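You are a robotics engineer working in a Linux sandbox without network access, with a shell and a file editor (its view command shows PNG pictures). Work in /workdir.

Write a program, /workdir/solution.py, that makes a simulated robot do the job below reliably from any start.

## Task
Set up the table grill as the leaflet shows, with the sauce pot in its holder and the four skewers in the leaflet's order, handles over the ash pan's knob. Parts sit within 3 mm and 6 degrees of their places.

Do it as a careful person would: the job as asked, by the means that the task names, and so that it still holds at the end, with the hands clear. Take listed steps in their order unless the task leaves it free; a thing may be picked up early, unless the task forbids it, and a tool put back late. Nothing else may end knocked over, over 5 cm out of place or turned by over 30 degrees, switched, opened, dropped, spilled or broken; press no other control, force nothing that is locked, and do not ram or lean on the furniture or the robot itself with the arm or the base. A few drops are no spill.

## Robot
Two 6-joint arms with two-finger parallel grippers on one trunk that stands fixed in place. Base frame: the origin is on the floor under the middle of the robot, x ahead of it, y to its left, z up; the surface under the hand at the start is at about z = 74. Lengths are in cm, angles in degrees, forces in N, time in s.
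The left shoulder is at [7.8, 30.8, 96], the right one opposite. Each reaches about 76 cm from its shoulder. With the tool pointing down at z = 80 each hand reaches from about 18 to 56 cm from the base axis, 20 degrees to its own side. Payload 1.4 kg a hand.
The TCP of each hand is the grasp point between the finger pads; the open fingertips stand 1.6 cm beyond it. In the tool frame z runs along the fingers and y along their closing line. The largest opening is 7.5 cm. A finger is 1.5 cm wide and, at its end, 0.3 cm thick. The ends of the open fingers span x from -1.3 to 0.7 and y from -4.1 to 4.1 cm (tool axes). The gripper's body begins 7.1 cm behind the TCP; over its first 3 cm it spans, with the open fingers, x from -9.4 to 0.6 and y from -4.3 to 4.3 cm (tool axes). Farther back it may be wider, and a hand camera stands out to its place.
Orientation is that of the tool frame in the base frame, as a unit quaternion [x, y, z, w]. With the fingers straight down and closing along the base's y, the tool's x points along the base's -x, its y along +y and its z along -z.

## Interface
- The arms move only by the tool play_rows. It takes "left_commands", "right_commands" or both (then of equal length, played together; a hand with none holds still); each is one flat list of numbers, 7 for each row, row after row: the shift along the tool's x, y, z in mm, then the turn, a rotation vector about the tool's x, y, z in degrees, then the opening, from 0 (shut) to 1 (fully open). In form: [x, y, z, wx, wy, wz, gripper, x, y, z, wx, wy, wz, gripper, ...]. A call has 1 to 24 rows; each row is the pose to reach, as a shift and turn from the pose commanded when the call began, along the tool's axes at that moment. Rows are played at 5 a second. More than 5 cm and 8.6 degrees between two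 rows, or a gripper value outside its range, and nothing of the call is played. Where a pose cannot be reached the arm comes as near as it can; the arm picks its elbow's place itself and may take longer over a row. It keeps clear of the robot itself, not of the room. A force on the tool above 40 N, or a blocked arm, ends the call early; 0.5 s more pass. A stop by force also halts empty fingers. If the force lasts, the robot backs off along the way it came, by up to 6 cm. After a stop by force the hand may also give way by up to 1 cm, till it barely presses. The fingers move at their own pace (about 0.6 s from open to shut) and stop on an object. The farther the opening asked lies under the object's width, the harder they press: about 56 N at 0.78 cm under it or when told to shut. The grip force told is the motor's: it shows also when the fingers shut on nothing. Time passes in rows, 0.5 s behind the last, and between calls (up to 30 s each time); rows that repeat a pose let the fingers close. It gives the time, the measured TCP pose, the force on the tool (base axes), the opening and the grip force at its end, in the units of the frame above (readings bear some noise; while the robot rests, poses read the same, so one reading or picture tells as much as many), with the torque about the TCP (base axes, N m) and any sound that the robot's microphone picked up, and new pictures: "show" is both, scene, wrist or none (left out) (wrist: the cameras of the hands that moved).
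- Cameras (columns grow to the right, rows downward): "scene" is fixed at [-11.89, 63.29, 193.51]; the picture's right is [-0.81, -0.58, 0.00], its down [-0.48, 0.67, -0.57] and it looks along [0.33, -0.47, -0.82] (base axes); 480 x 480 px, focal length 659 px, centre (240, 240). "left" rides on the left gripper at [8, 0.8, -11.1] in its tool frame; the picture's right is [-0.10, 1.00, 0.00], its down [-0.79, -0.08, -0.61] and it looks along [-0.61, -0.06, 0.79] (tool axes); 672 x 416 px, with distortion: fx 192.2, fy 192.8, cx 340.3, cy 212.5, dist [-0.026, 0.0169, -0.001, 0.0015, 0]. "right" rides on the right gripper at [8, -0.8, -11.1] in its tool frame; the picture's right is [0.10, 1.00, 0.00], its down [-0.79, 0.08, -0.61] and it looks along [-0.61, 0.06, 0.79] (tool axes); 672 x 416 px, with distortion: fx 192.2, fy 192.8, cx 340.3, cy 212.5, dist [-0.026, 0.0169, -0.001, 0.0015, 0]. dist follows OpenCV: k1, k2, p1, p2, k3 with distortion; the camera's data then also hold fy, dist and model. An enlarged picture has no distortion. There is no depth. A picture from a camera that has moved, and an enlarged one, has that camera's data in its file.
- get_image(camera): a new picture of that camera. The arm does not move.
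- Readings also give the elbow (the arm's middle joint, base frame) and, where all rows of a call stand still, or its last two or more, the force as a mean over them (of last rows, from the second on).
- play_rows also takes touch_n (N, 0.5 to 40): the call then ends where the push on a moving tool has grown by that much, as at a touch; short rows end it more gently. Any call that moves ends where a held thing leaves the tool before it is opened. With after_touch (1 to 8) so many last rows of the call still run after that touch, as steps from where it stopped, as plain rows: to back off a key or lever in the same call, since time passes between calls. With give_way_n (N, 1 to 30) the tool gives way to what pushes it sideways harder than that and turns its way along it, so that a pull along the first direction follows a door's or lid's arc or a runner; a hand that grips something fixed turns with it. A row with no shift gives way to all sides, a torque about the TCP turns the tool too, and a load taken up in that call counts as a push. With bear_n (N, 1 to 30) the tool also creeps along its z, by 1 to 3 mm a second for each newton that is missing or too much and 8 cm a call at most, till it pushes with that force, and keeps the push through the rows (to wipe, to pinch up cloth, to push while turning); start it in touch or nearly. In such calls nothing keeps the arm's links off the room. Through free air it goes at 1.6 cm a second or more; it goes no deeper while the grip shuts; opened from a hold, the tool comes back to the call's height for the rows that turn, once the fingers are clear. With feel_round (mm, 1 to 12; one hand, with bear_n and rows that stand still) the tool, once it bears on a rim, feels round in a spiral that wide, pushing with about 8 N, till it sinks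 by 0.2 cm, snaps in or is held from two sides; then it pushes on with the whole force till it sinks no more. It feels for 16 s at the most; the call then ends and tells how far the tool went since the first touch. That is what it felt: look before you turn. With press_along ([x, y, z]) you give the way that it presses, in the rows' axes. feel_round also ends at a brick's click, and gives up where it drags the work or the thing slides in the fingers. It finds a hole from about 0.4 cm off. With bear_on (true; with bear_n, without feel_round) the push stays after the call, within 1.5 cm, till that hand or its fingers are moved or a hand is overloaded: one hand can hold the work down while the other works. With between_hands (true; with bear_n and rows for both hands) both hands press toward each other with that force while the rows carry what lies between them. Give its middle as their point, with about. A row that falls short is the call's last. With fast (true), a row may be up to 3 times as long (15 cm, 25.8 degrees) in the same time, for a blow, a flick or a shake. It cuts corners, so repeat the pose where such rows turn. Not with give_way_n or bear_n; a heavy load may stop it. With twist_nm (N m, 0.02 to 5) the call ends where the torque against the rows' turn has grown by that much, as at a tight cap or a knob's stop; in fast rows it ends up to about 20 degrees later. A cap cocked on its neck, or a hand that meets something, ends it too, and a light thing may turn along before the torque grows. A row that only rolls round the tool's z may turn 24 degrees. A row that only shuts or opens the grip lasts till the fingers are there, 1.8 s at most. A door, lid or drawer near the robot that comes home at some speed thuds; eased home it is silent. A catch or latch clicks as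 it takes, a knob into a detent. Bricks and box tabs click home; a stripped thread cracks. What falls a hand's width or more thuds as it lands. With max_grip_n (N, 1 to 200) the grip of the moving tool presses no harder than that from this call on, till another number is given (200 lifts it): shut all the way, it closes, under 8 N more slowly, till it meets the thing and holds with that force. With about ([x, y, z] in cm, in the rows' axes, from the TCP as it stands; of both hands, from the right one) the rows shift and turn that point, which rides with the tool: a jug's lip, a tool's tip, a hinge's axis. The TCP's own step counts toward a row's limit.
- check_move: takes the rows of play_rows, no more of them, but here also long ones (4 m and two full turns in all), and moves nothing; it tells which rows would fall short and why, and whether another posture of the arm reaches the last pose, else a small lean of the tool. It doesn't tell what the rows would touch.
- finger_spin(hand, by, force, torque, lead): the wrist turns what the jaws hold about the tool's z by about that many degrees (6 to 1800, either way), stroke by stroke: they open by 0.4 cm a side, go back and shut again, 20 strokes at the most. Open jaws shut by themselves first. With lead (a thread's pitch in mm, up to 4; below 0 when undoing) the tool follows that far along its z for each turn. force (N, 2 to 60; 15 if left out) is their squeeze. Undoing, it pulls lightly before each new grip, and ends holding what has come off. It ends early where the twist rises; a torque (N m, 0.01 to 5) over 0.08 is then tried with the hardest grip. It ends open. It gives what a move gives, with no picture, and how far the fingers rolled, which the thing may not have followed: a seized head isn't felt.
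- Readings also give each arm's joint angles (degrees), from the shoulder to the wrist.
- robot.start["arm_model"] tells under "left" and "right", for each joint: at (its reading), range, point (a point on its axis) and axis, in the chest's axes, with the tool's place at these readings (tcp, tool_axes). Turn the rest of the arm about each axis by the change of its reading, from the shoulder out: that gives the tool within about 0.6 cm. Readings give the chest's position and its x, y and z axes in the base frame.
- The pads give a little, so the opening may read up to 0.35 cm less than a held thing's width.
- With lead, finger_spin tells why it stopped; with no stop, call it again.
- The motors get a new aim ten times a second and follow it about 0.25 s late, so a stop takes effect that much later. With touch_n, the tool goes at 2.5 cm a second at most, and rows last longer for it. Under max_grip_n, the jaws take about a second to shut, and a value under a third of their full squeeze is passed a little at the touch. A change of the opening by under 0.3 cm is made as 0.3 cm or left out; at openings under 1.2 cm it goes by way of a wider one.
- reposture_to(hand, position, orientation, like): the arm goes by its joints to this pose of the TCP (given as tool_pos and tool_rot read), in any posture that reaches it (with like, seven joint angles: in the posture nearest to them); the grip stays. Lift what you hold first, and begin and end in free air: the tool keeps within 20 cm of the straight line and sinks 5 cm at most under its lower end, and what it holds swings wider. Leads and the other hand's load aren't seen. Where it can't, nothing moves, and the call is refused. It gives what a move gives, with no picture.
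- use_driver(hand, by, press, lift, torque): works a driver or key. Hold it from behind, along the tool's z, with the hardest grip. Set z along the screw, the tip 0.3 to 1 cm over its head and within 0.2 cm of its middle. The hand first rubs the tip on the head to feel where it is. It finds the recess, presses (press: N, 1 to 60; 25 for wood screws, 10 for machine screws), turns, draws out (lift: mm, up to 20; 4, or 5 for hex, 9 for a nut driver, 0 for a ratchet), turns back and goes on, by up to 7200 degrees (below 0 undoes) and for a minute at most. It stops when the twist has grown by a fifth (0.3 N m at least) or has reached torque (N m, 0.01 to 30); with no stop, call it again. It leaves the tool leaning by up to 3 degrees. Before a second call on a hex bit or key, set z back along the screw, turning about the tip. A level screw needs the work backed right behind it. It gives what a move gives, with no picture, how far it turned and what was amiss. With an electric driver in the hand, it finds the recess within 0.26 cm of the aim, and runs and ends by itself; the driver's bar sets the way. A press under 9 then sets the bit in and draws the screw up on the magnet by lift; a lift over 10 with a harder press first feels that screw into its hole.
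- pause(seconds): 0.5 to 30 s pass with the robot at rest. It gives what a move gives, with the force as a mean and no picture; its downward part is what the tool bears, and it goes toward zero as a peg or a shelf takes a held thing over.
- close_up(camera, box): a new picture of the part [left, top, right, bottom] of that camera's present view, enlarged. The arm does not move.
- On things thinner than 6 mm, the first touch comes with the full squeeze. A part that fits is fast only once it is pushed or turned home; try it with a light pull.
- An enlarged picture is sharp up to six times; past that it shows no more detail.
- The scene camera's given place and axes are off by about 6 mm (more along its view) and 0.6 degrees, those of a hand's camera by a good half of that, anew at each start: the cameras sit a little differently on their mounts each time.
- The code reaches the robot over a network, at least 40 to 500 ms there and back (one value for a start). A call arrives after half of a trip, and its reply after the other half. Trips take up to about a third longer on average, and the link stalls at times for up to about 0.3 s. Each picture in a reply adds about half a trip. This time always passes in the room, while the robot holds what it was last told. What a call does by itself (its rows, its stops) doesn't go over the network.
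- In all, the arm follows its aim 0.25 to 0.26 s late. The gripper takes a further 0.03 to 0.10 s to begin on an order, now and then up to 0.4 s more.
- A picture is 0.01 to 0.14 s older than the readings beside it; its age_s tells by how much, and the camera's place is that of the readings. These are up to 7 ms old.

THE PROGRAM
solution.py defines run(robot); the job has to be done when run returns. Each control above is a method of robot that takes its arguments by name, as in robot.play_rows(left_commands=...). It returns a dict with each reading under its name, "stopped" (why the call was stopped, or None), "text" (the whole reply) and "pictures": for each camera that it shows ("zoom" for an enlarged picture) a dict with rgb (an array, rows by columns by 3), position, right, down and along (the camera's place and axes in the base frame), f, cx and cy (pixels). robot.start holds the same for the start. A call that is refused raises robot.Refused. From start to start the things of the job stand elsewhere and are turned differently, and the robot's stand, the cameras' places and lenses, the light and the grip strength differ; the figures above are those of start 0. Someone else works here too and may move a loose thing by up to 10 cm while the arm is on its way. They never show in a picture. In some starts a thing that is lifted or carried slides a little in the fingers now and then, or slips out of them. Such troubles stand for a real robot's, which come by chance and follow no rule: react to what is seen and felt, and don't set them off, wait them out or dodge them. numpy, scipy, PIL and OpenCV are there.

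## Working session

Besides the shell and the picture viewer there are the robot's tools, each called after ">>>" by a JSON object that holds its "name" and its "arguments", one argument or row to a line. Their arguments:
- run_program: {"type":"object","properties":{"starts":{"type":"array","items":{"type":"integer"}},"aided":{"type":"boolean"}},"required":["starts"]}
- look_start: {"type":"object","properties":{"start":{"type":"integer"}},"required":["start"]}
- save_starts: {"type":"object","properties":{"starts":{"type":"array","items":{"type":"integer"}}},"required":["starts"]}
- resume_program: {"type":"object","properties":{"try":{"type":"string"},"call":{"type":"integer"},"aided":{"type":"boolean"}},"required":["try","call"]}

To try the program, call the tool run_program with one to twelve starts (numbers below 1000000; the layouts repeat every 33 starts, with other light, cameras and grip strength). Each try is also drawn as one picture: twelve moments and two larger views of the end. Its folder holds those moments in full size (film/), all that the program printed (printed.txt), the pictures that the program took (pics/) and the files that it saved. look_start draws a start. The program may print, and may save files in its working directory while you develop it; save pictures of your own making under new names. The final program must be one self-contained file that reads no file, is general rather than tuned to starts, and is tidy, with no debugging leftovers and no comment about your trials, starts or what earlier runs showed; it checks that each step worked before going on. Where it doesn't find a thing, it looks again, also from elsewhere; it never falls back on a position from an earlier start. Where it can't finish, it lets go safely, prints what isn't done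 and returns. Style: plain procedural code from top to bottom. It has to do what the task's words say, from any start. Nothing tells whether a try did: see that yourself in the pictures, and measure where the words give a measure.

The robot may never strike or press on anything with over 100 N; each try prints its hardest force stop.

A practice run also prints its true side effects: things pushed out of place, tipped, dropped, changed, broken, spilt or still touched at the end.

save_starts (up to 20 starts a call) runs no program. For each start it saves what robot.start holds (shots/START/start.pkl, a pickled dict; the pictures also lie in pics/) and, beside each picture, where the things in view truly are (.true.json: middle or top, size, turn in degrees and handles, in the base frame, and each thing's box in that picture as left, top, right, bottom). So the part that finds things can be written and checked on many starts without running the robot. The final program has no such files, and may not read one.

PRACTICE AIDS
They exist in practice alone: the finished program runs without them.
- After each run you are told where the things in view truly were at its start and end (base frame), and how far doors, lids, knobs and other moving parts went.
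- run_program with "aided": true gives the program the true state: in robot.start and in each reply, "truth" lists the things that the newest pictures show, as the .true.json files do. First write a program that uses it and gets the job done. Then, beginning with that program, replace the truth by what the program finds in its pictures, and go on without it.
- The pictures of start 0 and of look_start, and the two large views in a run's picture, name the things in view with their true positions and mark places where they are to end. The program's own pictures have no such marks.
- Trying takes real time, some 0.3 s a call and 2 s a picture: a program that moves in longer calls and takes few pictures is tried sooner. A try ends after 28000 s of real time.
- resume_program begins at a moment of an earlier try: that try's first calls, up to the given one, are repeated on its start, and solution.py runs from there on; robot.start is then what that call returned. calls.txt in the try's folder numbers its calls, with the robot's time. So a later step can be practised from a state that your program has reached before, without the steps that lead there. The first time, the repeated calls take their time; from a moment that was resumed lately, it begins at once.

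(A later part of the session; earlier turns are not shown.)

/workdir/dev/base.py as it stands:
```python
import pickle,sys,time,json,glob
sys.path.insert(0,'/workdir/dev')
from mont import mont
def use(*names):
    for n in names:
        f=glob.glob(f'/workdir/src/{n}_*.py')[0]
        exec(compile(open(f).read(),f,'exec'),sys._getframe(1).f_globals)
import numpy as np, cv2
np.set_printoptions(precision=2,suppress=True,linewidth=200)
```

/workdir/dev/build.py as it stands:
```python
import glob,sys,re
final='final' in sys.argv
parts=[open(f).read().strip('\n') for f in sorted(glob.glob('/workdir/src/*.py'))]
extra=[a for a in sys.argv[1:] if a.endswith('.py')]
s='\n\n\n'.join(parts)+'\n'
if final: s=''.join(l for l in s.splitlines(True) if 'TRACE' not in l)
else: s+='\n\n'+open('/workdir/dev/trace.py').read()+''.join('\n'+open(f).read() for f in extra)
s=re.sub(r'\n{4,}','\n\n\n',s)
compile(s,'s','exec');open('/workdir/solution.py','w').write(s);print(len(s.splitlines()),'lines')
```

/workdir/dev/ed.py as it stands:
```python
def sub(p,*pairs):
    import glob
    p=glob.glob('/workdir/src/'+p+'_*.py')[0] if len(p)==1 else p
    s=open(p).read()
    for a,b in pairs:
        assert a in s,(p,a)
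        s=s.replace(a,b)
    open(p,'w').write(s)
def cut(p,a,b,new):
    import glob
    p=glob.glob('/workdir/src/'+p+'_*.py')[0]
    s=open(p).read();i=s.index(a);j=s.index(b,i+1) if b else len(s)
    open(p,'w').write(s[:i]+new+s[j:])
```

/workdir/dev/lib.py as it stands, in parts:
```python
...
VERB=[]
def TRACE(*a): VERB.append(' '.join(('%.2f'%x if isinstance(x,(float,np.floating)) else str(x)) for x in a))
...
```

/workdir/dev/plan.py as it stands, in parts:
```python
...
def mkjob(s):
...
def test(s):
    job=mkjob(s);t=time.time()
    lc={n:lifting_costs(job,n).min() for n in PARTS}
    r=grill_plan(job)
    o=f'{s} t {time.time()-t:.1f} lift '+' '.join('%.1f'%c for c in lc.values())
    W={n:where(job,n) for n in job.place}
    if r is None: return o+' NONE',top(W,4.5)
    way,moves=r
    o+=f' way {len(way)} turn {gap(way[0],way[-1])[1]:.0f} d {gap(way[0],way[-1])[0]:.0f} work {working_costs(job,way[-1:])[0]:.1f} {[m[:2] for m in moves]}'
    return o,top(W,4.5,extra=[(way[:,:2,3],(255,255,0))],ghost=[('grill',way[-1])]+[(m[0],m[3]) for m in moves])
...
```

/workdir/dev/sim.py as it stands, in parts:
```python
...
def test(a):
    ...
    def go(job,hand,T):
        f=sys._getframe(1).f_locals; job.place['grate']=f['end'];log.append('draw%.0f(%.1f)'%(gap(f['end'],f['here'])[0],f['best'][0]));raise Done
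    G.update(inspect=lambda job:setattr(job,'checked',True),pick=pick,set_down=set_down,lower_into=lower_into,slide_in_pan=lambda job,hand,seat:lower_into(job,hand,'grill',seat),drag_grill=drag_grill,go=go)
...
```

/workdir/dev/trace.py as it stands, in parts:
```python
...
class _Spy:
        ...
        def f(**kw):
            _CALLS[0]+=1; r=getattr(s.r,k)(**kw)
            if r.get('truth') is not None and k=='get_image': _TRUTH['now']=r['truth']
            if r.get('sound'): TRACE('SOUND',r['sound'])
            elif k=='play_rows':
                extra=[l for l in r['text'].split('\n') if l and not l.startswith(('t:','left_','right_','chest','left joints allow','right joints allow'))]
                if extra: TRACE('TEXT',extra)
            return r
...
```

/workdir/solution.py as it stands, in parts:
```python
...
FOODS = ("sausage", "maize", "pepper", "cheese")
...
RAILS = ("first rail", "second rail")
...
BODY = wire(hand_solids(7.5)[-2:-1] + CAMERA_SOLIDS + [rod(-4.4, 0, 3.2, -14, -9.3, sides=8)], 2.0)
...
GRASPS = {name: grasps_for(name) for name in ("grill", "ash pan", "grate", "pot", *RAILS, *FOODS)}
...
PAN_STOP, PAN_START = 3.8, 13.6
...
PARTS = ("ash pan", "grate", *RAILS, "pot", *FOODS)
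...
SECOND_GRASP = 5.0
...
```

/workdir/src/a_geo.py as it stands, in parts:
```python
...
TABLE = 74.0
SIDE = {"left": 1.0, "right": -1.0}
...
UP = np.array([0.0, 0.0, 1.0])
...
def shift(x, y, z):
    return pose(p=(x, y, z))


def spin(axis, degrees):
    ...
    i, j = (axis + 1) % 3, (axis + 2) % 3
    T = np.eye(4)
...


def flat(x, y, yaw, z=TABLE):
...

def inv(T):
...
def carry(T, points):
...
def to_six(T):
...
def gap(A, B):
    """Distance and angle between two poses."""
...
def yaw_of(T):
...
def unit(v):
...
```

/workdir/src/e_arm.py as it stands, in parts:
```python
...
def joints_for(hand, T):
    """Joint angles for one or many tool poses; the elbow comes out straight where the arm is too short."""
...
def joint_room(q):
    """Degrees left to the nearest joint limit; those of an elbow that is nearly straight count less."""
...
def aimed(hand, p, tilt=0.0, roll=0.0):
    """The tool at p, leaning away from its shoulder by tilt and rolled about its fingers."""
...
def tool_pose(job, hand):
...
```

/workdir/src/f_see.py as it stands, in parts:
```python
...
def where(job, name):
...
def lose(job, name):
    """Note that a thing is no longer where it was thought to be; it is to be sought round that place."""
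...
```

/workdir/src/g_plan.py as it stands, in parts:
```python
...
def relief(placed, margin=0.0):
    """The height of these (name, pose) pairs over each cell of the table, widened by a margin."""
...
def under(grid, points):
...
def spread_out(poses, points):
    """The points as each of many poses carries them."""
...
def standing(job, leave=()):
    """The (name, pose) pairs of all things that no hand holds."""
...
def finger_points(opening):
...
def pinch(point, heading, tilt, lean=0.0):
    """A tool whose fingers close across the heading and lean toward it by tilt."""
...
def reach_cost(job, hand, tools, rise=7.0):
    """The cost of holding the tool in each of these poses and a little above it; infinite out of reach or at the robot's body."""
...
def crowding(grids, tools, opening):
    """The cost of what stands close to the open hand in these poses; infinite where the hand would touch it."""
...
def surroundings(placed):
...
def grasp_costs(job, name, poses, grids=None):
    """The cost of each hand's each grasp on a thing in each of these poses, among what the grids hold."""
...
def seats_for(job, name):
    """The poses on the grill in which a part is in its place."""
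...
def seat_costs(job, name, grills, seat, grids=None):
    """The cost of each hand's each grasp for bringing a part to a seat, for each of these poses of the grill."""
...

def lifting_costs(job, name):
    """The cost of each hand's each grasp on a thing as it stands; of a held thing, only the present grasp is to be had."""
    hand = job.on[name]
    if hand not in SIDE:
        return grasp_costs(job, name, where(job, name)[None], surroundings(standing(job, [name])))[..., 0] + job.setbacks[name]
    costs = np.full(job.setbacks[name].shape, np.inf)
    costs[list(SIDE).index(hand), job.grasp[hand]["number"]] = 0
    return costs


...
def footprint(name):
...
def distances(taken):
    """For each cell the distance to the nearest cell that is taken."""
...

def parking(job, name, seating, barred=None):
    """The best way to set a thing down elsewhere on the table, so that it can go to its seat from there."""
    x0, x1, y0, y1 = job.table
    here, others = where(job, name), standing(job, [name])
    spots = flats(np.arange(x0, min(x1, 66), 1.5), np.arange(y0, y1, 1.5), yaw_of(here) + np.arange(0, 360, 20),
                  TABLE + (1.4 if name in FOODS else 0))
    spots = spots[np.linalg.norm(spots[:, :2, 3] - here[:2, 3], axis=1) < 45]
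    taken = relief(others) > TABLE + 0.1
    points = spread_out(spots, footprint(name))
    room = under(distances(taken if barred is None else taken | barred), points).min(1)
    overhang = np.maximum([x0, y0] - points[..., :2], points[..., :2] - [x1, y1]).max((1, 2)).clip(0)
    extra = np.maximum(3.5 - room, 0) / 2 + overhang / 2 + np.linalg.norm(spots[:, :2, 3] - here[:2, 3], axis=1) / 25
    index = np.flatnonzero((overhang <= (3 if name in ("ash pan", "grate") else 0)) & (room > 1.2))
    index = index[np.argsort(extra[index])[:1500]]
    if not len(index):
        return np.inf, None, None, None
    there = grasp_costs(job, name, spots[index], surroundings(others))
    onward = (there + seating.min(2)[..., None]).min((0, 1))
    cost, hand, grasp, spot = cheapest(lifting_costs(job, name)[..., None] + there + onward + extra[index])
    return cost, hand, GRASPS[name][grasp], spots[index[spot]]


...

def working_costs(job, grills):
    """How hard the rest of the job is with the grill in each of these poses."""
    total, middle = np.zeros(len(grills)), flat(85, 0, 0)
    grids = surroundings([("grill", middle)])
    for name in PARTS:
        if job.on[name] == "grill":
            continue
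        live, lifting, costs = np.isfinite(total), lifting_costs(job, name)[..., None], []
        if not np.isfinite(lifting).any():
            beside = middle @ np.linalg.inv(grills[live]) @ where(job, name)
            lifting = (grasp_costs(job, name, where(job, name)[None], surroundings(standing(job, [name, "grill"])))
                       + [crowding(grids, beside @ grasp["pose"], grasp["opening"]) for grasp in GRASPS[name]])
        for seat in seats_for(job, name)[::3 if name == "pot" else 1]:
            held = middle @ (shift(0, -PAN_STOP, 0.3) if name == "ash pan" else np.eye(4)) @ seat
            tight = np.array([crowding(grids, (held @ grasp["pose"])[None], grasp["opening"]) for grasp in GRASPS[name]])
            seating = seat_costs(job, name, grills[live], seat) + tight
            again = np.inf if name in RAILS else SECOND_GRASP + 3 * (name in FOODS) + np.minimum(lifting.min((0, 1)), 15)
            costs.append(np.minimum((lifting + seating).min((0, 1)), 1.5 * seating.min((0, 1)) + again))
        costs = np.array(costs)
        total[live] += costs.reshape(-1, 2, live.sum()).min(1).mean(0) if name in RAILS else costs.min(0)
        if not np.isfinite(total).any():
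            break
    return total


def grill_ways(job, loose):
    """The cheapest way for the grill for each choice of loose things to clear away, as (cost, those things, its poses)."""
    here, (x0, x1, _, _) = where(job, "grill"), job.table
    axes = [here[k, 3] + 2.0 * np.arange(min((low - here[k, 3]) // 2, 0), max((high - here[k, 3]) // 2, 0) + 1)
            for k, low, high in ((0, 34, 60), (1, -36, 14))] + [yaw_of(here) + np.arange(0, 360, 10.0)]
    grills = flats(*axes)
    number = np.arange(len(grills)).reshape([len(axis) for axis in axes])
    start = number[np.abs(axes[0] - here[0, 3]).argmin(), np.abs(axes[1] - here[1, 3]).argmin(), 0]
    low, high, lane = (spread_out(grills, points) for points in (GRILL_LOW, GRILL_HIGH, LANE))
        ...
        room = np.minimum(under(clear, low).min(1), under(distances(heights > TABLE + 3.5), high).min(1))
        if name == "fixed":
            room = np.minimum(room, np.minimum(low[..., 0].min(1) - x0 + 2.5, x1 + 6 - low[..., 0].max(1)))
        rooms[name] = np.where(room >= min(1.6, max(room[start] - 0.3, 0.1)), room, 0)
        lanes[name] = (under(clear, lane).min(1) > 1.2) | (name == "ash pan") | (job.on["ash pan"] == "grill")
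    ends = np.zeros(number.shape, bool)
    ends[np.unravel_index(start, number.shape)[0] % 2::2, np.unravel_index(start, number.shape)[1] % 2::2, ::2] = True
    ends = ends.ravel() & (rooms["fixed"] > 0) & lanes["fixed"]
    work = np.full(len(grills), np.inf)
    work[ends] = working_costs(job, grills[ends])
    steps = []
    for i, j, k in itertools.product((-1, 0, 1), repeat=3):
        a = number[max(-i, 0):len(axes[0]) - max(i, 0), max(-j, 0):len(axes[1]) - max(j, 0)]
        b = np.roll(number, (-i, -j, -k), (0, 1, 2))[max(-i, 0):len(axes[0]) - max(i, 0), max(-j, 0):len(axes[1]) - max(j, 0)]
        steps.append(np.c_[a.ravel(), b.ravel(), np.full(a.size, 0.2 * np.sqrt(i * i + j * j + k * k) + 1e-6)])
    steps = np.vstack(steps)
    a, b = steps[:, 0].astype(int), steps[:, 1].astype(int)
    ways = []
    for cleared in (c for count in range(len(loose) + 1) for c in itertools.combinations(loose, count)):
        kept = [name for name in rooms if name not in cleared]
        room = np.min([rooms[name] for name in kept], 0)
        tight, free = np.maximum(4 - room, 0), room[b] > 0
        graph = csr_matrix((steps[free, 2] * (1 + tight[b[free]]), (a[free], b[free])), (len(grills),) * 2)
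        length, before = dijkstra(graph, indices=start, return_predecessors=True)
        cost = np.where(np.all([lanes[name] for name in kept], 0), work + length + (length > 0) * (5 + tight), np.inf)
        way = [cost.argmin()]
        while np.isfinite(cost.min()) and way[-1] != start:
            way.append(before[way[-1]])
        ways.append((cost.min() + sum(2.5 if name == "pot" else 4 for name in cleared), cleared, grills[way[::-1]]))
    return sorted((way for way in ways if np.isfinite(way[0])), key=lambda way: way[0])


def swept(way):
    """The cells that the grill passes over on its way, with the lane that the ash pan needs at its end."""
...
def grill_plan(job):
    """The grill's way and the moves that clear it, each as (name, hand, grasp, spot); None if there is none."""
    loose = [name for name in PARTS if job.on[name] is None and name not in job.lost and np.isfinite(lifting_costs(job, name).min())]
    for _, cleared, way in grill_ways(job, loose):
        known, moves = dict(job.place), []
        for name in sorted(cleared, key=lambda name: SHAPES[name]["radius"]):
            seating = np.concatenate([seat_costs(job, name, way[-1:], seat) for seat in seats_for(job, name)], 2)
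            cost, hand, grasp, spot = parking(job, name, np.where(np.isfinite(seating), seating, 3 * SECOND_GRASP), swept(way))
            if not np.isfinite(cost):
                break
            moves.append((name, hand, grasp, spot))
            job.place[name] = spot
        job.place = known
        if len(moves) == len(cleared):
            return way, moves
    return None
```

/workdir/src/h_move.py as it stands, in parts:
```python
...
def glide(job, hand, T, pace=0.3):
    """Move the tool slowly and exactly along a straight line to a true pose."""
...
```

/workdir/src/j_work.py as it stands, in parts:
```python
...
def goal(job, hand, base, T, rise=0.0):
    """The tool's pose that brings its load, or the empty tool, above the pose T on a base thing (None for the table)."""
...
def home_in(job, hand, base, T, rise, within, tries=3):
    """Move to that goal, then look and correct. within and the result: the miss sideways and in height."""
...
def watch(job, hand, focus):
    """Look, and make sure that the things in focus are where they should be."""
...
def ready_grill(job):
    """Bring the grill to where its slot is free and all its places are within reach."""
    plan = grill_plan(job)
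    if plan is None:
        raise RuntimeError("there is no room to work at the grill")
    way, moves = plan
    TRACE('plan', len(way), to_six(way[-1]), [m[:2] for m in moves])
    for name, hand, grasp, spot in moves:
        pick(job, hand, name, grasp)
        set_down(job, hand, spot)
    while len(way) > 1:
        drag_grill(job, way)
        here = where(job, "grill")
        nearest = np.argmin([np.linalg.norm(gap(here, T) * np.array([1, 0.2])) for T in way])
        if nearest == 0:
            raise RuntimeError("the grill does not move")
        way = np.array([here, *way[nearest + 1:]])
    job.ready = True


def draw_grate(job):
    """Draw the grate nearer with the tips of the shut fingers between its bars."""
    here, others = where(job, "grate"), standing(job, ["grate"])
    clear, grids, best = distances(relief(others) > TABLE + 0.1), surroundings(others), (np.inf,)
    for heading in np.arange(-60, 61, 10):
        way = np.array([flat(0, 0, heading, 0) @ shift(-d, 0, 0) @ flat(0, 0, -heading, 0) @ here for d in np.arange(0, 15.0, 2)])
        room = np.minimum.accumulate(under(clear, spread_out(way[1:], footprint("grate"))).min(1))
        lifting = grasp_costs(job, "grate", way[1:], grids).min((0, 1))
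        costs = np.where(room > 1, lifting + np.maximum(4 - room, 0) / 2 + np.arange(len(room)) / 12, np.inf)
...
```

View /workdir/view/a.png

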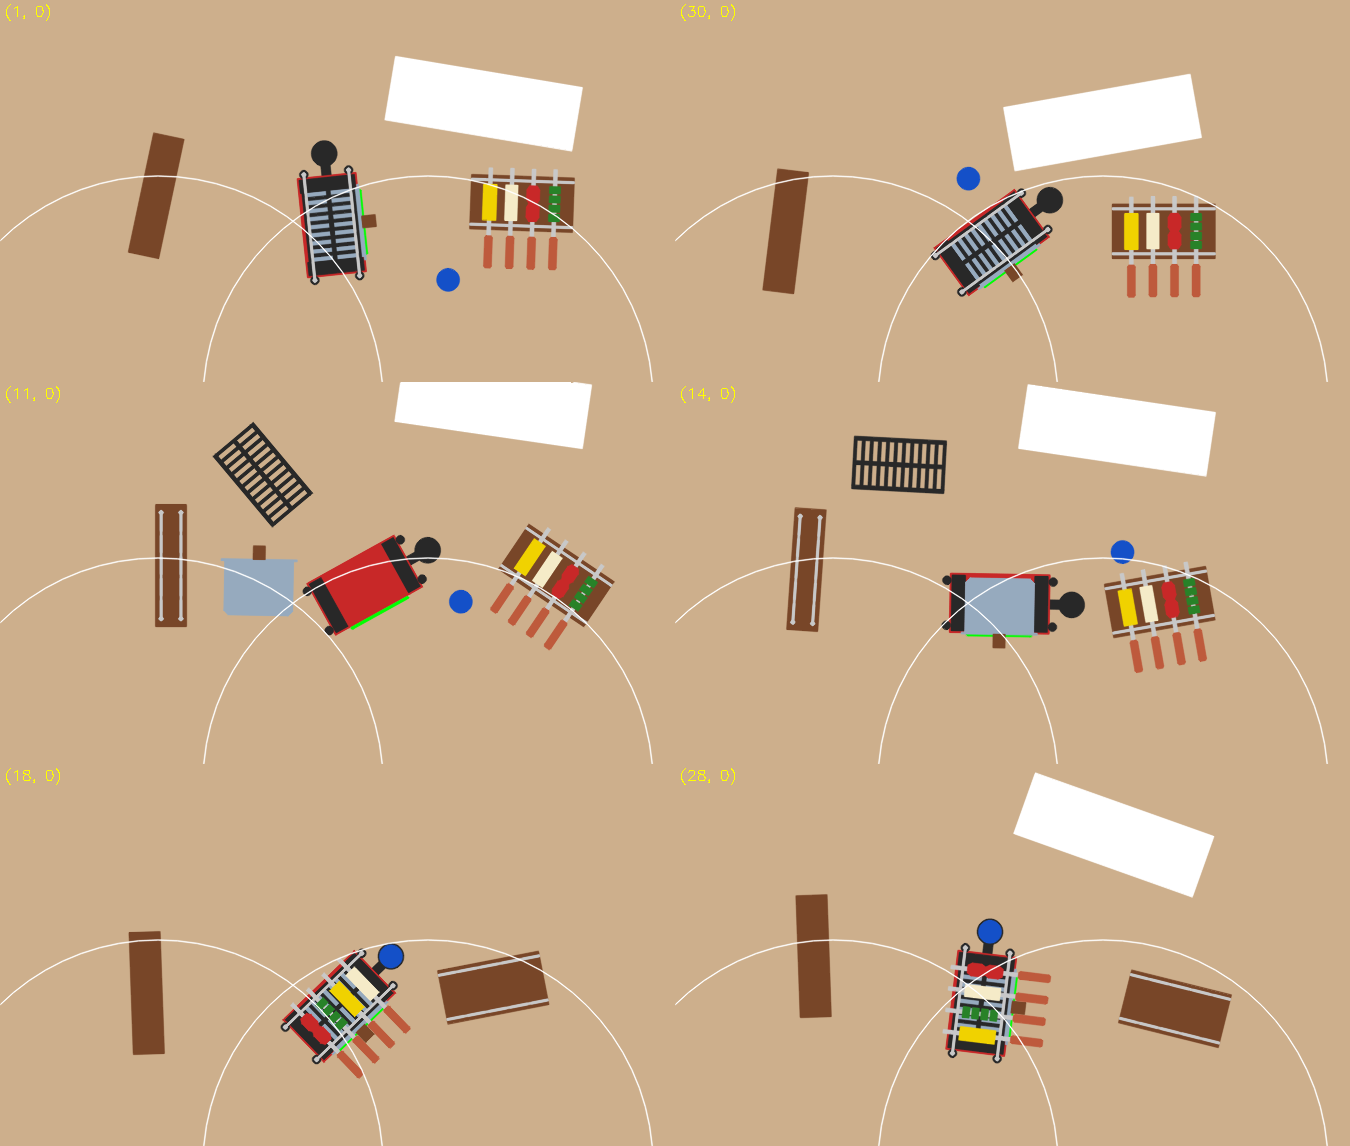

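```bash
cd /workdir/dev; python3 - <<'E'
from ed import *
cut('g','def working_costs','def grill_ways','''def built_up(name, grill):
    """The grill in this pose with the tall parts that it bears when the named one is due, as (name, pose) pairs."""
    tall = [(RAILS[0], shift(0, -5, 7)), (RAILS[1], shift(0, 5, 7)), ("pot", shift(16, 0, 5))]
    return [("grill", grill)] + [(part, grill @ T) for part, T in tall if PARTS.index(part) < PARTS.index(name) and name not in RAILS]


def working_costs(job, grills):
    """How hard each part is to bring in for each of these poses of the grill: from where it is, and once it is set down anew."""
    work, middle, live = {}, flat(85, 0, 0), np.ones(len(grills), bool)
    for name in PARTS:
        if job.on[name] == "grill" or not live.any():
            continue
        grids, costs = surroundings(built_up(name, middle)), []
        free = lifting_costs(job, name, ["grill"])
        lifting = np.repeat(free[..., None], live.sum(), 2)
        if job.on[name] not in SIDE:
            beside = middle @ np.linalg.inv(grills[live]) @ where(job, name)
            near = np.linalg.norm(beside[:, :2, 3] - middle[:2, 3], axis=1) < 36
            for k in np.flatnonzero(np.isfinite(free).any(0) & near.any()):
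                lifting[:, k, near] += crowding(grids, beside[near] @ GRASPS[name][k]["pose"], GRASPS[name][k]["opening"])
        again = np.inf if name in RAILS else SECOND_GRASP + 3 * (name in FOODS) + (lifting.min((0, 1)) if np.isfinite(free).any() else 0)
        for seat in seats_for(job, name)[:1 if name == "pot" else None]:
            held = middle @ (shift(0, -PAN_STOP, 0.3) if name == "ash pan" else np.eye(4)) @ seat
            tight = np.array([crowding(grids, (held @ grasp["pose"])[None], grasp["opening"]) for grasp in GRASPS[name]])
            seating = seat_costs(job, name, grills[live], seat) + tight
            anew = 1.5 * seating.min((0, 1))
            pairs = (lifting.min(1) + seating.min(1)).min(0) if name == "pot" else (lifting + seating).min((0, 1))
            costs.append((np.minimum(pairs, anew + again), anew))
        work[name] = np.full((2, len(grills)), np.inf)
        work[name][:, live] = np.reshape(costs, (-1, 2, 2, live.sum())).min(1).mean(0) if name in RAILS else np.min(costs, 0)
        live &= np.isfinite(work[name][int(job.on[name] is None)])
    return work


''')
sub('g',('''def lifting_costs(job, name):''','''def lifting_costs(job, name, leave=()):'''),
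("surroundings(standing(job, [name])))[..., 0] + job.setbacks[name]","surroundings(standing(job, [name, *leave])))[..., 0] + job.setbacks[name]"),
("""    work = np.full(len(grills), np.inf)
    work[ends] = working_costs(job, grills[ends])
""","""    costs = working_costs(job, grills[ends])
"""),
("""        room = np.min([rooms[name] for name in kept], 0)
""","""        room, work = np.min([rooms[name] for name in kept], 0), np.full(len(grills), np.inf)
        work[ends] = sum(cost[int(name in cleared)] for name, cost in costs.items())
"""),
("sum(2.5 if name == \"pot\" else 4 for name in cleared)","sum(3 if name == \"pot\" else SECOND_GRASP for name in cleared)"),
('''def parking(job, name, seating, barred=None):
    """The best way to set a thing down elsewhere on the table, so that it can go to its seat from there."""
''','''def parking(job, name, seating, way=None):
    """The best way to set a thing down elsewhere on the table, clear of the grill's way, so that it can go to its seat from there."""
'''),
("taken if barred is None else taken | barred","taken if way is None else taken | swept(way)"),
("""    onward = (there + seating.min(2)[..., None]).min((0, 1))
""","""    later = there if way is None else grasp_costs(job, name, spots[index], surroundings(standing(job, [name, "grill"]) + built_up(name, way[-1])))
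    onward = (later + seating.min(2)[..., None]).min((0, 1))
"""),
("""            seating = np.concatenate([seat_costs(job, name, way[-1:], seat) for seat in seats_for(job, name)], 2)
            cost, hand, grasp, spot = parking(job, name, np.where(np.isfinite(seating), seating, 3 * SECOND_GRASP), swept(way))
""","""            grids = surroundings(built_up(name, way[-1]))
            seating = np.concatenate([seat_costs(job, name, way[-1:], seat, grids) for seat in seats_for(job, name)], 2)
            cost, hand, grasp, spot = parking(job, name, np.minimum(seating, 3 * SECOND_GRASP), way)
"""))
sub('j',("    job.ready = True\n","    job.ready = True\n"))
sub('plan.py',(" work {working_costs(job,way[-1:])[0]:.1f}",""))
E
time OMP_NUM_THREADS=1 python3 sim.py 2>&1 | tail -40
```

```text
0.0 park:pot drag3 | 3 2 1 1 0 0 0 0 0
1.0 park:ash p drag5 | 0 1 1 1 2 0 0 0 0
2.0 drag5 draw10(1.2) | 1 inf 1 1 2 1 0 0 0 0
3.0 park:pot drag11 | 2 0 0 1 0 0 0 0 0
4.0 park:pot drag14 | 1 1 2 3 1 0 0 0 0
5.0 park:pot | 2 1 1 2 0 0 0 0 0
6.0 park:ash p drag5 | 2 2 0 0 1 0 0 0 0
7.0 park:pot drag13 drag5 | 2 2 1 1 0 0 0 0 0
8.0 park:ash p drag15 | 2 1 0 1 0 0 0 0 0
9.0 park:ash p drag5 | 0 3 1 1 0 0 0 0 0
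10.0 park:pot drag5 draw8(1.1) | 2 inf 1 1 2 0 0 0 0 0
11.0 park:pot drag8 park:ash p park:ash p !!! the grate is out of reach | inf inf 0 inf
12.0 park:pot park:maize drag15 | 2 1 1 1 1 0 4 0 0
13.0 park:ash p drag9 | 2 2 1 1 0 0 0 0 0
14.0 park:pot drag13 drag7 !!! the grate is out of reach | 1 inf
15.0 park:pot park:maize drag3 | 0 0 0 1 0 0 0 0 0
16.0 park:pot park:grate | 2 1 1 1 0 0 0 0 0
17.0 park:ash p drag13 | 3 1 0 1 0 0 1 0 0
18.0 park:pot park:ash p drag9 | 2 1 1 1 0 0 0 0 0
19.0 park:ash p drag7 | 0 1 0 0 1 1 1 0 1
20.0 park:ash p drag7 | 0 2 1 1 0 0 0 0 0
21.0 park:ash p drag5 park:ash p draw8(1.7) | inf 2 inf 2 1 1 1 0 0 0 0
22.0 park:pot drag15 draw4(1.1) | 0 inf 1 3 3 1 0 0 0 0
23.0 drag11 | 1 1 1 3 0 0 1 1 1
24.0 park:ash p drag7 | 2 1 0 0 1 0 0 0 0
25.0 park:pot drag3 | 0 2 1 1 0 0 0 0 0
26.0 park:pot park:ash p drag5 draw10(2.0) | 3 inf 1 1 3 0 0 0 0 0
27.0 park:ash p drag14 | 0 1 1 1 0 0 0 0 0
28.0 park:pot park:ash p drag8 | 2 2 0 1 1 0 4 0 0
29.0 park:pot park:ash p drag7 park:ash p | inf 2 1 1 1 0 0 0 0 0
30.0 park:pot drag5 | 2 1 0 1 0 0 0 0 0
31.0 park:pot drag5 draw6(1.1) | 3 inf 1 1 1 0 0 0 0 0
32.0 park:pot draw6(1.1) | 2 inf 1 1 4 0 0 0 0 0
real	0m56.049s
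user	1m47.344s
sys	0m1.847s
```

```bash
cd /workdir/dev; cat > t.py <<'E'
from plan import *
for s in (2,10,11,14,21,22,26,31,32):
    job=mkjob(s);here=where(job,'grate')
    o=f'{s} {here[:2,3]} yaw {yaw_of(here):.0f} dist {np.hypot(here[0,3]-6,here[1,3]-30):.0f} '
    for tips in ((7.5,3.4),(9.2,4.6)):
      for hand in ['left']:
        h=np.degrees(np.arctan2(here[1,3]-30,here[0,3]-6))
        toward=here[:3,:3].T@-np.array([np.cos(np.radians(h)),np.sin(np.radians(h)),0])
        tip=toward/np.abs(toward/[*tips,1]).max()
        p=carry(here,tip)
        o+=f' | r {np.hypot(p[0]-6,p[1]-30):.1f} room '+' '.join('%.0f'%joint_room(joints_for(hand,pinch(p,h,t)@shift(-0.52,0,-1.55))) for t in (30,38,46,50))
    print(o)
for t in (30,38,42,46,50):
    print(t,[ (r,round(joint_room(joints_for('left',pinch((6+r,30,74),0,t)@shift(-0.52,0,-1.55))))) for r in range(60,74,2)], spread_out((pinch((60,30,74),0,t)@shift(-0.52,0,-1.55))[None],BODY)[0,:,2].min())
E
python3 t.py
```

```text
2 [70.   7.5] yaw -160 dist 68  | r 62.5 room -1 15 23 25 | r 60.6 room 10 20 26 29
10 [67.5  2.8] yaw -178 dist 67  | r 59.5 room 14 22 28 31 | r 57.0 room 20 27 32 35
11 [74.5  6.7] yaw 40 dist 72  | r 68.4 room -1 -1 2 10 | r 67.0 room -1 -1 10 15
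14 [76.7 15.3] yaw 87 dist 72  | r 68.8 room -1 -1 -1 9 | r 67.6 room -1 -1 8 13
21 [67.1  1.9] yaw 103 dist 67  | r 63.0 room -1 13 22 24 | r 61.4 room 5 18 25 27
22 [67.5 -3.9] yaw 2 dist 70  | r 63.6 room -1 11 20 23 | r 61.3 room 6 18 25 28
26 [74.3  4.9] yaw 177 dist 73  | r 64.9 room -1 5 17 20 | r 63.1 room -1 13 21 24
31 [71.1 15.7] yaw -154 dist 67  | r 61.2 room 7 18 25 28 | r 59.2 room 14 23 29 31
32 [66.5  4.8] yaw 113 dist 66  | r 60.7 room 9 20 26 29 | r 59.0 room 15 23 29 32
30 [(60, 12), (62, 0), (64, -1), (66, -1), (68, -1), (70, -1), (72, -1)] 80.17862
38 [(60, 21), (62, 16), (64, 10), (66, -1), (68, -1), (70, -1), (72, -1)] 78.114624
42 [(60, 25), (62, 20), (64, 15), (66, 8), (68, -1), (70, -1), (72, -1)] 77.050026
46 [(60, 27), (62, 24), (64, 19), (66, 14), (68, 5), (70, -1), (72, -1)] 75.97055
50 [(60, 30), (62, 26), (64, 22), (66, 18), (68, 12), (70, -1), (72, -1)] 74.881485
```

```bash
cd /workdir/dev; python3 - <<'E'
from ed import *
cut('j','def draw_grate',None,'''def grate_pull(job):
    """The best way to draw the grate nearer: the hand, its pose with a fingertip on the table between two bars, and the pull."""
    here, others = where(job, "grate"), standing(job, ["grate"])
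    clear, grids, best = distances(relief(others) > TABLE + 0.1), surroundings(others), (np.inf,)
    gaps = carry(here, [(1.805 * k, y, 0) for k in range(-5, 6) for y in (-3.6, 3.6)])
    leans = [(30, 0), (38, 0), (45, 0), (50, -45), (50, 45)]
    for hand in SIDE:
        hooks = np.array([aimed(hand, p, tilt, roll) for tilt, roll in leans for p in gaps])
        tips = spread_out(hooks, finger_points(0))
        arms = np.tile(gaps, (len(leans), 1)) - here[:3, 3]
        hooks[:, :3, 3] += here[:3, 3] + arms - tips[np.arange(len(tips)), tips[..., 2].argmin(1)]
        hooking = reach_cost(job, hand, hooks, 3) + crowding(grids, shift(0, 0, 0.3) @ hooks, 0) + np.repeat([0, 0.1, 0.5, 2, 2], len(gaps))
        for heading in np.arange(120, 241, 10) if np.isfinite(hooking).any() else ():
            toward = spin(2, heading)[:3, 0]
            way = np.array([shift(*toward * d) @ here for d in np.arange(2, 15.0, 2)])
            room = np.minimum.accumulate(under(clear, spread_out(way, footprint("grate"))).min(1))
            lifting = np.minimum(grasp_costs(job, "grate", way, grids).min((0, 1)), np.hypot(way[:, 0, 3] - 6, np.abs(way[:, 1, 3]) - 30) / 4)
            costs = np.where(room > 1, lifting + np.maximum(5 - room, 0) / 2 + np.arange(len(room)) / 12, np.inf)
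            pull = way[costs.argmin(), :3, 3] - here[:3, 3]
            ends = shift(*pull + 0.3 * UP) @ hooks
            total = (costs.min() + hooking + reach_cost(job, hand, ends, 3) + crowding(grids, ends, 0)
                     + np.abs(np.cross(arms, toward)[:, 2]) / 2 - arms @ toward / 10)
            best = min(best, (total.min(), hand, hooks[total.argmin()], pull), key=lambda option: option[0])
    if len(best) == 1:
        raise RuntimeError("the grate is out of reach")
    TRACE('pull', best[0], best[1], to_six(inv(here) @ best[2]), best[3])
    return best[1:]


def draw_grate(job):
    """Draw the grate nearer with the tips of the shut fingers between its bars."""
    hand, hook, pull = grate_pull(job)
    hook, job.opening[hand] = inv(where(job, "grate")) @ hook, 0
    go(job, hand, goal(job, hand, "grate", hook, 5))
    watch(job, hand, ["grate"])
    home_in(job, hand, "grate", hook, 1.5, (0.45, 0.4), 2)
    start = goal(job, hand, "grate", hook)
    glide(job, hand, shift(0, 0, -0.6) @ start)
    glide(job, hand, shift(*pull + unit(pull) * 1.2 - 0.6 * UP) @ start, 0.3)
    glide(job, hand, shift(0, 0, 6) @ tool_pose(job, hand), 0.5)
    job.place["grate"] = shift(*pull) @ where(job, "grate")
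    lose(job, "grate")
''')
sub('sim.py',("""job.place['grate']=f['end'];log.append('draw%.0f(%.1f)'%(gap(f['end'],f['here'])[0],f['best'][0]))""","""job.place['grate']=shift(*f['pull'])@job.place['grate'];log.append(VERB[-1])"""))
E
time OMP_NUM_THREADS=1 python3 sim.py 11 14 2 26 21 22 10 31 32 2>&1 | tail -40
```

```text
11.0 park:pot drag8 park:ash p park:ash p pull 1.73 left [ -7.56   4.25   1.46  71.98 118.5  -29.81] [-9.85 -1.74  0.  ] park:grate | inf inf 0 inf inf 1 2 3 1 0 0 0 0
14.0 park:pot drag13 drag7 pull 3.28 left [ -0.05   4.46   1.41 126.41  40.83 -28.22] [-12.   0.   0.] | 1 inf 2 1 3 0 0 0 0 0
2.0 drag5 pull 0.06 left [   9.27   -3.82    1.6  -153.21   59.19   41.05] [-8.  0.  0.] | 1 inf 1 1 2 1 0 0 0 0
26.0 park:pot park:ash p drag5 pull 2.22 left [   9.55   -3.75    1.54 -163.61   23.69   56.34] [-7.88  1.39  0.  ] | 3 inf 2 1 3 0 0 0 0 0
21.0 park:ash p drag5 park:ash p pull 1.37 left [  3.94   4.03   1.54 139.73  69.52 -48.11] [-7.66  6.43  0.  ] | inf 2 inf 1 1 1 1 0 0 0 0
22.0 park:pot drag15 pull -0.05 left [ -9.49   3.89   1.54  39.77 137.25 -13.69] [-5.64  2.05  0.  ] | 0 inf 1 3 3 1 0 0 0 0
10.0 park:pot drag5 pull -0.20 left [   9.32   -3.75    1.6  -163.1    38.48   43.7 ] [-7.52  2.74  0.  ] | 2 inf 1 1 2 0 0 0 0 0
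31.0 park:pot drag5 pull 0.02 left [   7.47   -3.81    1.6  -154.76   56.34   41.47] [-6.  0.  0.] | 3 inf 1 1 1 0 0 0 0 0
32.0 park:pot pull 0.03 left [  7.44   3.84   1.6  149.87  64.92 -40.16] [-4.6   3.86  0.  ] | 2 inf 1 1 4 0 0 0 0 0
real	0m17.808s
user	0m33.383s
sys	0m0.610s
```

```bash
cd /workdir; python3 dev/build.py
```

```text
2044 lines
```

>>> {"name": "run_program", "arguments": {
  "starts": [0,2,11,14,20,28],
  "aided": true
}}

```text
start 0: the program ran to its end; ended at 860 s after 359 calls; force stops 0; side effects: none; picture: runs/021_start0/film.png
truly, at the start (base frame, cm): table grill middle [45.3, -13.5, 78.6], turned -89.0 degrees; ash pan middle [34.4, 17.0, 75.4], turned -164.0 degrees; fire grate middle [65.2, 10.8, 75.6], turned 103.0 degrees; notched rail middle [35.1, 35.5, 77.4], turned 3.0 degrees; notched rail middle [35.3, 31.1, 77.4], turned 3.0 degrees; sausage skewer middle [42.1, -46.2, 77.3], turned -79.0 degrees; maize skewer middle [40.3, -36.7, 77.3], turned -79.0 degrees; pepper skewer middle [43.0, -50.9, 77.3], turned -79.0 degrees; cheese skewer middle [41.2, -41.4, 77.3], turned -79.0 degrees; sauce pot middle [28.0, -3.9, 76.2], turned 14.0 degrees; rail stand middle [35.2, 33.3, 75.0], turned -87.0 degrees; skewer rest middle [45.0, -43.2, 76.3], turned -79.0 degrees
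truly, at the end (base frame, cm): table grill middle [46.8, -11.5, 78.6], turned -73.0 degrees; ash pan middle [39.5, -10.8, 76.8], turned -73.0 degrees; fire grate middle [65.2, 10.8, 75.6], turned 103.0 degrees; notched rail middle [35.1, 35.5, 77.4], turned 3.0 degrees; notched rail middle [35.3, 31.1, 77.4], turned 3.0 degrees; sausage skewer middle [42.1, -46.2, 77.3], turned -79.0 degrees; maize skewer middle [40.3, -36.7, 77.3], turned -79.0 degrees; pepper skewer middle [43.0, -50.9, 77.3], turned -79.0 degrees; cheese skewer middle [41.2, -41.4, 77.3], turned -79.0 degrees; sauce pot middle [24.6, 1.8, 76.2], turned 134.0 degrees; rail stand middle [35.2, 33.3, 75.0], turned -87.0 degrees; skewer rest middle [45.0, -43.2, 76.3], turned -79.0 degrees
Setback: the grill does not move
Setback: the fingers do not get round the ash pan
Setback: the fingers do not get round the ash pan
Setback: the ash pan is not to be found
Setback: the ash pan is not to be found
Not in place: ash pan, grate, first rail, second rail, pot, sausage, maize, pepper, cheese

start 2: the program ran to its end; ended at 470 s after 180 calls; force stops 0; side effects: none; picture: runs/021_start2/film.png
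truly, at the start (base frame, cm): table grill middle [53.3, -22.7, 78.6], turned 4.0 degrees; ash pan middle [44.7, 9.1, 75.4], turned -75.0 degrees; fire grate middle [70.0, 7.5, 75.6], turned -160.0 degrees; notched rail middle [48.7, 28.9, 77.4], turned -8.0 degrees; notched rail middle [48.0, 24.5, 77.4], turned -8.0 degrees; sausage skewer middle [46.5, -60.6, 77.3], turned -98.0 degrees; maize skewer middle [47.8, -51.1, 77.3], turned -98.0 degrees; pepper skewer middle [45.8, -65.3, 77.3], turned -98.0 degrees; cheese skewer middle [47.1, -55.8, 77.3], turned -98.0 degrees; sauce pot middle [52.3, -38.8, 76.2], turned -128.0 degrees; rail stand middle [48.3, 26.7, 75.0], turned -98.0 degrees; skewer rest middle [50.2, -58.7, 76.3], turned -98.0 degrees
truly, at the end (base frame, cm): table grill middle [50.9, -17.1, 78.6], turned -38.0 degrees; ash pan middle [44.4, -20.6, 76.8], turned -37.0 degrees; fire grate middle [70.0, 7.5, 75.6], turned -160.0 degrees; notched rail middle [48.7, 28.9, 77.4], turned -8.0 degrees; notched rail middle [48.0, 24.5, 77.4], turned -8.0 degrees; sausage skewer middle [46.5, -60.6, 77.3], turned -98.0 degrees; maize skewer middle [47.8, -51.1, 77.3], turned -98.0 degrees; pepper skewer middle [45.8, -65.3, 77.3], turned -98.0 degrees; cheese skewer middle [47.1, -55.8, 77.3], turned -98.0 degrees; sauce pot middle [52.3, -38.8, 76.2], turned -128.0 degrees; skewer rest middle [50.2, -58.7, 76.3], turned -98.0 degrees; rail stand middle [48.3, 26.7, 75.0], turned -98.0 degrees
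Setback: the fingers do not get round the ash pan
Setback: the fingers do not get round the ash pan
Setback: the ash pan is not seen where it was
Setback: the ash pan is not seen where it was
Setback: the ash pan is not seen where it was
Not in place: ash pan, grate, first rail, second rail, pot, sausage, maize, pepper, cheese

start 11: the program ran to its end; ended at 594 s after 237 calls; force stops 1, the hardest at 40 N; side effects: none; picture: runs/021_start11/film.png
truly, at the start (base frame, cm): table grill middle [57.0, -20.0, 78.6], turned -1.0 degrees; ash pan middle [50.8, 7.6, 75.4], turned 89.0 degrees; fire grate middle [74.5, 6.7, 75.6], turned 40.0 degrees; notched rail middle [54.3, 29.3, 77.4], turned 0.0 degrees; notched rail middle [54.3, 24.9, 77.4], turned 0.0 degrees; sausage skewer middle [47.9, -58.6, 77.3], turned -124.0 degrees; maize skewer middle [53.3, -50.7, 77.3], turned -124.0 degrees; pepper skewer middle [45.2, -62.6, 77.3], turned -124.0 degrees; cheese skewer middle [50.6, -54.6, 77.3], turned -124.0 degrees; sauce pot middle [46.2, -7.2, 76.2], turned 2.0 degrees; rail stand middle [54.3, 27.1, 75.0], turned -90.0 degrees
truly, at the end (base frame, cm): table grill middle [51.1, -20.8, 78.6], turned -66.0 degrees; ash pan middle [43.6, -20.7, 76.8], turned -66.0 degrees; fire grate middle [74.5, 6.7, 75.6], turned 40.0 degrees; notched rail middle [54.3, 29.3, 77.4], turned 0.0 degrees; notched rail middle [54.3, 24.9, 77.4], turned 0.0 degrees; sausage skewer middle [47.9, -58.6, 77.3], turned -124.0 degrees; maize skewer middle [53.3, -50.7, 77.3], turned -124.0 degrees; pepper skewer middle [45.2, -62.6, 77.3], turned -124.0 degrees; cheese skewer middle [50.6, -54.6, 77.3], turned -124.0 degrees; sauce pot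 middle [46.5, -36.8, 76.2], turned -98.0 degrees; skewer rest middle [52.1, -58.6, 76.3], turned -124.0 degrees
Setback: the left arm was stopped: stopped in row 12 (left hand): the force on the tool passed its limit at 40 N (the readings are from after the stop); the commanded pose is now the measured one
Setback: the ash pan is not seen where it was
Setback: the ash pan is not seen where it was
Setback: the ash pan is not seen where it was
Setback: the ash pan is not seen where it was
Not in place: ash pan, grate, first rail, second rail, pot, sausage, maize, pepper, cheese

start 14: the program ran to its end; ended at 549 s after 225 calls; force stops 0; side effects: none; picture: runs/021_start14/film.png
truly, at the start (base frame, cm): table grill middle [57.9, -12.0, 78.6], turned 89.0 degrees; ash pan middle [51.3, 19.7, 75.4], turned -74.0 degrees; fire grate middle [76.7, 15.3, 75.6], turned 87.0 degrees; notched rail middle [53.5, 38.1, 77.4], turned -4.0 degrees; notched rail middle [53.2, 33.7, 77.4], turned -4.0 degrees; sausage skewer middle [43.3, -45.6, 77.3], turned -80.0 degrees; maize skewer middle [41.6, -36.1, 77.3], turned -80.0 degrees; pepper skewer middle [44.1, -50.3, 77.3], turned -80.0 degrees; cheese skewer middle [42.4, -40.8, 77.3], turned -80.0 degrees; sauce pot middle [45.4, -17.7, 76.2], turned -29.0 degrees; skewer rest middle [46.2, -42.6, 76.3], turned -80.0 degrees; rail stand middle [53.4, 35.9, 75.0], turned -94.0 degrees
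truly, at the end (base frame, cm): table grill middle [46.9, -10.9, 78.6], turned -89.0 degrees; ash pan middle [39.9, -8.0, 76.7], turned -89.0 degrees; fire grate middle [76.7, 15.3, 75.6], turned 87.0 degrees; notched rail middle [53.5, 38.1, 77.4], turned -4.0 degrees; notched rail middle [53.2, 33.7, 77.4], turned -4.0 degrees; sausage skewer middle [43.3, -45.6, 77.3], turned -80.0 degrees; maize skewer middle [41.6, -36.1, 77.3], turned -80.0 degrees; pepper skewer middle [44.1, -50.3, 77.3], turned -80.0 degrees; cheese skewer middle [42.4, -40.8, 77.3], turned -80.0 degrees; sauce pot middle [57.6, -34.3, 76.2], turned -30.0 degrees; skewer rest middle [46.2, -42.6, 76.3], turned -80.0 degrees; rail stand middle [53.4, 35.9, 75.0], turned -94.0 degrees
Setback: the ash pan is not seen where it was
Setback: the ash pan is not seen where it was
Setback: the ash pan is not seen where it was
Setback: the ash pan is not seen where it was
Setback: the ash pan is not seen where it was
Not in place: ash pan, grate, first rail, second rail, pot, sausage, maize, pepper, cheese

start 20: the program ran to its end; ended at 423 s after 171 calls; force stops 0; side effects: none; picture: runs/021_start20/film.png
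truly, at the start (base frame, cm): table grill middle [46.9, -33.2, 78.6], turned -80.0 degrees; ash pan middle [38.9, -4.0, 75.4], turned 91.0 degrees; fire grate middle [59.1, -4.1, 75.6], turned -97.0 degrees; notched rail middle [55.1, 16.1, 77.4], turned 6.0 degrees; notched rail middle [55.6, 11.7, 77.4], turned 6.0 degrees; sausage skewer middle [34.1, -66.9, 77.3], turned -85.0 degrees; maize skewer middle [33.2, -57.3, 77.3], turned -85.0 degrees; pepper skewer middle [34.6, -71.6, 77.3], turned -85.0 degrees; cheese skewer middle [33.7, -62.1, 77.3], turned -85.0 degrees; sauce pot middle [30.8, -42.1, 76.2], turned 153.0 degrees; skewer rest middle [37.3, -64.1, 76.3], turned -85.0 degrees; rail stand middle [55.3, 13.9, 75.0], turned -84.0 degrees
truly, at the end (base frame, cm): table grill middle [42.9, -19.8, 78.6], turned -61.0 degrees; ash pan middle [35.6, -20.5, 76.8], turned -61.0 degrees; fire grate middle [59.1, -4.1, 75.6], turned -97.0 degrees; notched rail middle [55.1, 16.1, 77.4], turned 6.0 degrees; notched rail middle [55.5, 12.1, 77.4], turned 6.0 degrees; sausage skewer middle [34.1, -66.9, 77.3], turned -85.0 degrees; maize skewer middle [33.2, -57.3, 77.3], turned -85.0 degrees; pepper skewer middle [34.6, -71.6, 77.3], turned -85.0 degrees; cheese skewer middle [33.7, -62.1, 77.3], turned -85.0 degrees; sauce pot middle [30.8, -42.1, 76.2], turned 153.0 degrees; skewer rest middle [37.3, -64.1, 76.3], turned -85.0 degrees
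Setback: the ash pan is not seen where it was
Setback: the ash pan is not seen where it was
Setback: the ash pan is not seen where it was
Setback: the ash pan is not seen where it was
Setback: the ash pan is not seen where it was
Not in place: ash pan, grate, first rail, second rail, pot, sausage, maize, pepper, cheese

start 28: the program ran to its end; ended at 674 s after 273 calls; force stops 0; side effects: none; picture: runs/021_start28/film.png
truly, at the start (base frame, cm): table grill middle [46.1, -14.0, 78.6], turned -87.0 degrees; ash pan middle [40.5, 17.5, 75.4], turned -100.0 degrees; fire grate middle [65.2, 11.1, 75.6], turned -96.0 degrees; notched rail middle [52.3, 36.5, 77.4], turned 2.0 degrees; notched rail middle [52.5, 32.1, 77.4], turned 2.0 degrees; sausage skewer middle [36.7, -47.5, 77.3], turned -104.0 degrees; maize skewer middle [57.0, -20.1, 75.4], turned 179.0 degrees; pepper skewer middle [35.6, -52.2, 77.3], turned -104.0 degrees; cheese skewer middle [37.9, -42.8, 77.3], turned -104.0 degrees; sauce pot middle [30.5, -14.5, 76.2], turned -116.0 degrees; rail stand middle [52.4, 34.3, 75.0], turned -88.0 degrees; skewer rest middle [40.7, -46.0, 76.3], turned -104.0 degrees
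truly, at the end (base frame, cm): table grill middle [44.0, 0.6, 78.6], turned -25.0 degrees; ash pan middle [38.4, -4.3, 76.8], turned -25.0 degrees; fire grate middle [65.2, 11.1, 75.6], turned -96.0 degrees; notched rail middle [52.3, 36.5, 77.4], turned 2.0 degrees; notched rail middle [52.5, 32.1, 77.4], turned 2.0 degrees; sausage skewer middle [36.7, -47.5, 77.3], turned -104.0 degrees; maize skewer middle [57.0, -20.1, 75.4], turned 179.0 degrees; pepper skewer middle [35.6, -52.2, 77.3], turned -104.0 degrees; cheese skewer middle [37.9, -42.8, 77.3], turned -104.0 degrees; sauce pot middle [29.4, -29.1, 76.2], turned -96.0 degrees; skewer rest middle [40.7, -46.0, 76.3], turned -104.0 degrees; rail stand middle [52.4, 34.3, 75.0], turned -88.0 degrees
Setback: the ash pan does not go into its slot
Setback: the ash pan does not go into its slot
Setback: the ash pan is not seen where it was
Setback: the ash pan is not seen where it was
Setback: the ash pan is not seen where it was
Not in place: ash pan, grate, first rail, second rail, pot, sausage, maize, pepper, cheese
```

```bash
cd /workdir/runs; cat > ../dev/tr.sh <<'E'
#!/bin/bash
# tr.sh RUN START [from to]: compact trace;  with a 5th arg: full
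f=/workdir/runs/$(printf %03d $1)_start$2/trace.txt
awk -v a=${3:-0} -v b=${4:-99999} '{c=substr($1,2)+0; if(c>=a&&c<=b)print}' $f | if [ -n "$5" ]; then grep -v "  reach" | cut -c1-${W:-230}; else grep -E "STATE|bring|done|TROUBLE|closed|SOUND|TEXT|plan|SLID|pull|inspected" | cut -c1-170; fi
E
chmod +x ../dev/tr.sh; ../dev/tr.sh 21 20 ; ../dev/tr.sh 21 20 95 135 f
```

```text
[24 50 74] STATE ash pan
[24 50 79] plan 7 [ 42.95 -17.88  74.     0.     0.   -59.42] [('ash pan', 'right')]
[42 110 126] closed ash pan 3.54 [ 0.05  0.03  0.21 -0.16  0.2   0.18]
[71 178 185] closed grill 0.38 [ 0.11 -0.03  0.21  0.03  0.15 -0.2 ]
[91 228 240] STATE ash pan
[91 228 240] bring ash pan 1.98 right 2 0
[109 272 272] closed ash pan 3.54 [ 0.11  0.05 -0.04 -0.14  0.2   0.08]
[139 341 347] done ash pan [ 0.01 -4.64 -0.    0.16]
[139 341 347] STATE ash pan
[143 349 353] TROUBLE the ash pan is not seen where it was
[145 357 357] STATE ash pan
[149 364 362] TROUBLE the ash pan is not seen where it was
[151 371 367] STATE ash pan
[155 378 373] TROUBLE the ash pan is not seen where it was
[157 386 377] STATE ash pan
[161 393 383] TROUBLE the ash pan is not seen where it was
[163 401 388] STATE ash pan
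[167 408 393] TROUBLE the ash pan is not seen where it was
[97 246 251]   register 0 0.77 [ 0.49  0.25  0.35 -0.52  0.19 -0.09]
[97 246 251] look 15 r corr 0.75 0.8 *ash p 0.63/6108 
[100 252 256] look 16 r corr 0.09 0.1 *ash p 0.63/6507 
[100 252 256] home ash pan None 3.60 [0.24 0.17]
[105 265 266] look 17 r corr 0.07 0.1 *ash p 0.68/6833 first 0.31/947 
[105 265 266] home ash pan None 0 [0.5  0.36]
[108 269 271] look 18 r corr 0.07 0.1 *ash p 0.70/6731 first 0.32/909 
[108 269 271] home ash pan None 0 [0.13 0.04]
[109 272 272] closed ash pan 3.54 [ 0.11  0.05 -0.04 -0.14  0.2   0.08]
[117 296 297]   register 0 0.71 [-0.16  0.28  0.43 -1.67  0.04  0.61]
[117 296 297] look 19 r corr 0.40 1.1 *grill 0.75/2425 *ash p 0.82/6468  | ash pan true [  0.23 -15.82  12.4 ] err [ 0.02 -0.02  0.04] yaw 0.3 tilt 0 est 0.3
[121 304 307] look 20 r corr 0.12 0.3 *grill 0.84/2078 *ash p 0.83/6429  | ash pan true [ -0.08 -15.76   6.  ] err [ 0.03  0.03 -0.04] yaw -0.2 tilt 0 est 0.1
[121 304 307] home grill ash pan 2.50 [0.08 0.33]
[125 313 318] look 21 r corr 0.02 0.2 *grill 0.78/1955 *ash p 0.80/6683  | ash pan true [ -0.08 -15.76   3.3 ] err [ 0.04 -0.02 -0.02] yaw 0.2 tilt 0 est 0.2
[125 313 318] home grill ash pan 0 [0.09 0.16]
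[128 319 325] look 22 r corr 0.05 0.1 *grill 0.84/2166 *ash p 0.80/5383  | ash pan true [ -0.05 -12.8    3.2 ] err [ 0.06  0.04 -0.06] yaw 0.0 tilt 1 est 0.2
[128 319 325] home grill ash pan 0 [0.13 0.07]
[132 327 334] look 23 r corr 0.08 0.2 *grill 0.88/2683 *ash p 0.75/3250  | ash pan true [-0.01 -6.76  3.3 ] err [0.07 0.04 0.02] yaw 0.1 tilt 1 est 0.3
[132 327 334] home grill ash pan 0 [0.21 0.26]
```

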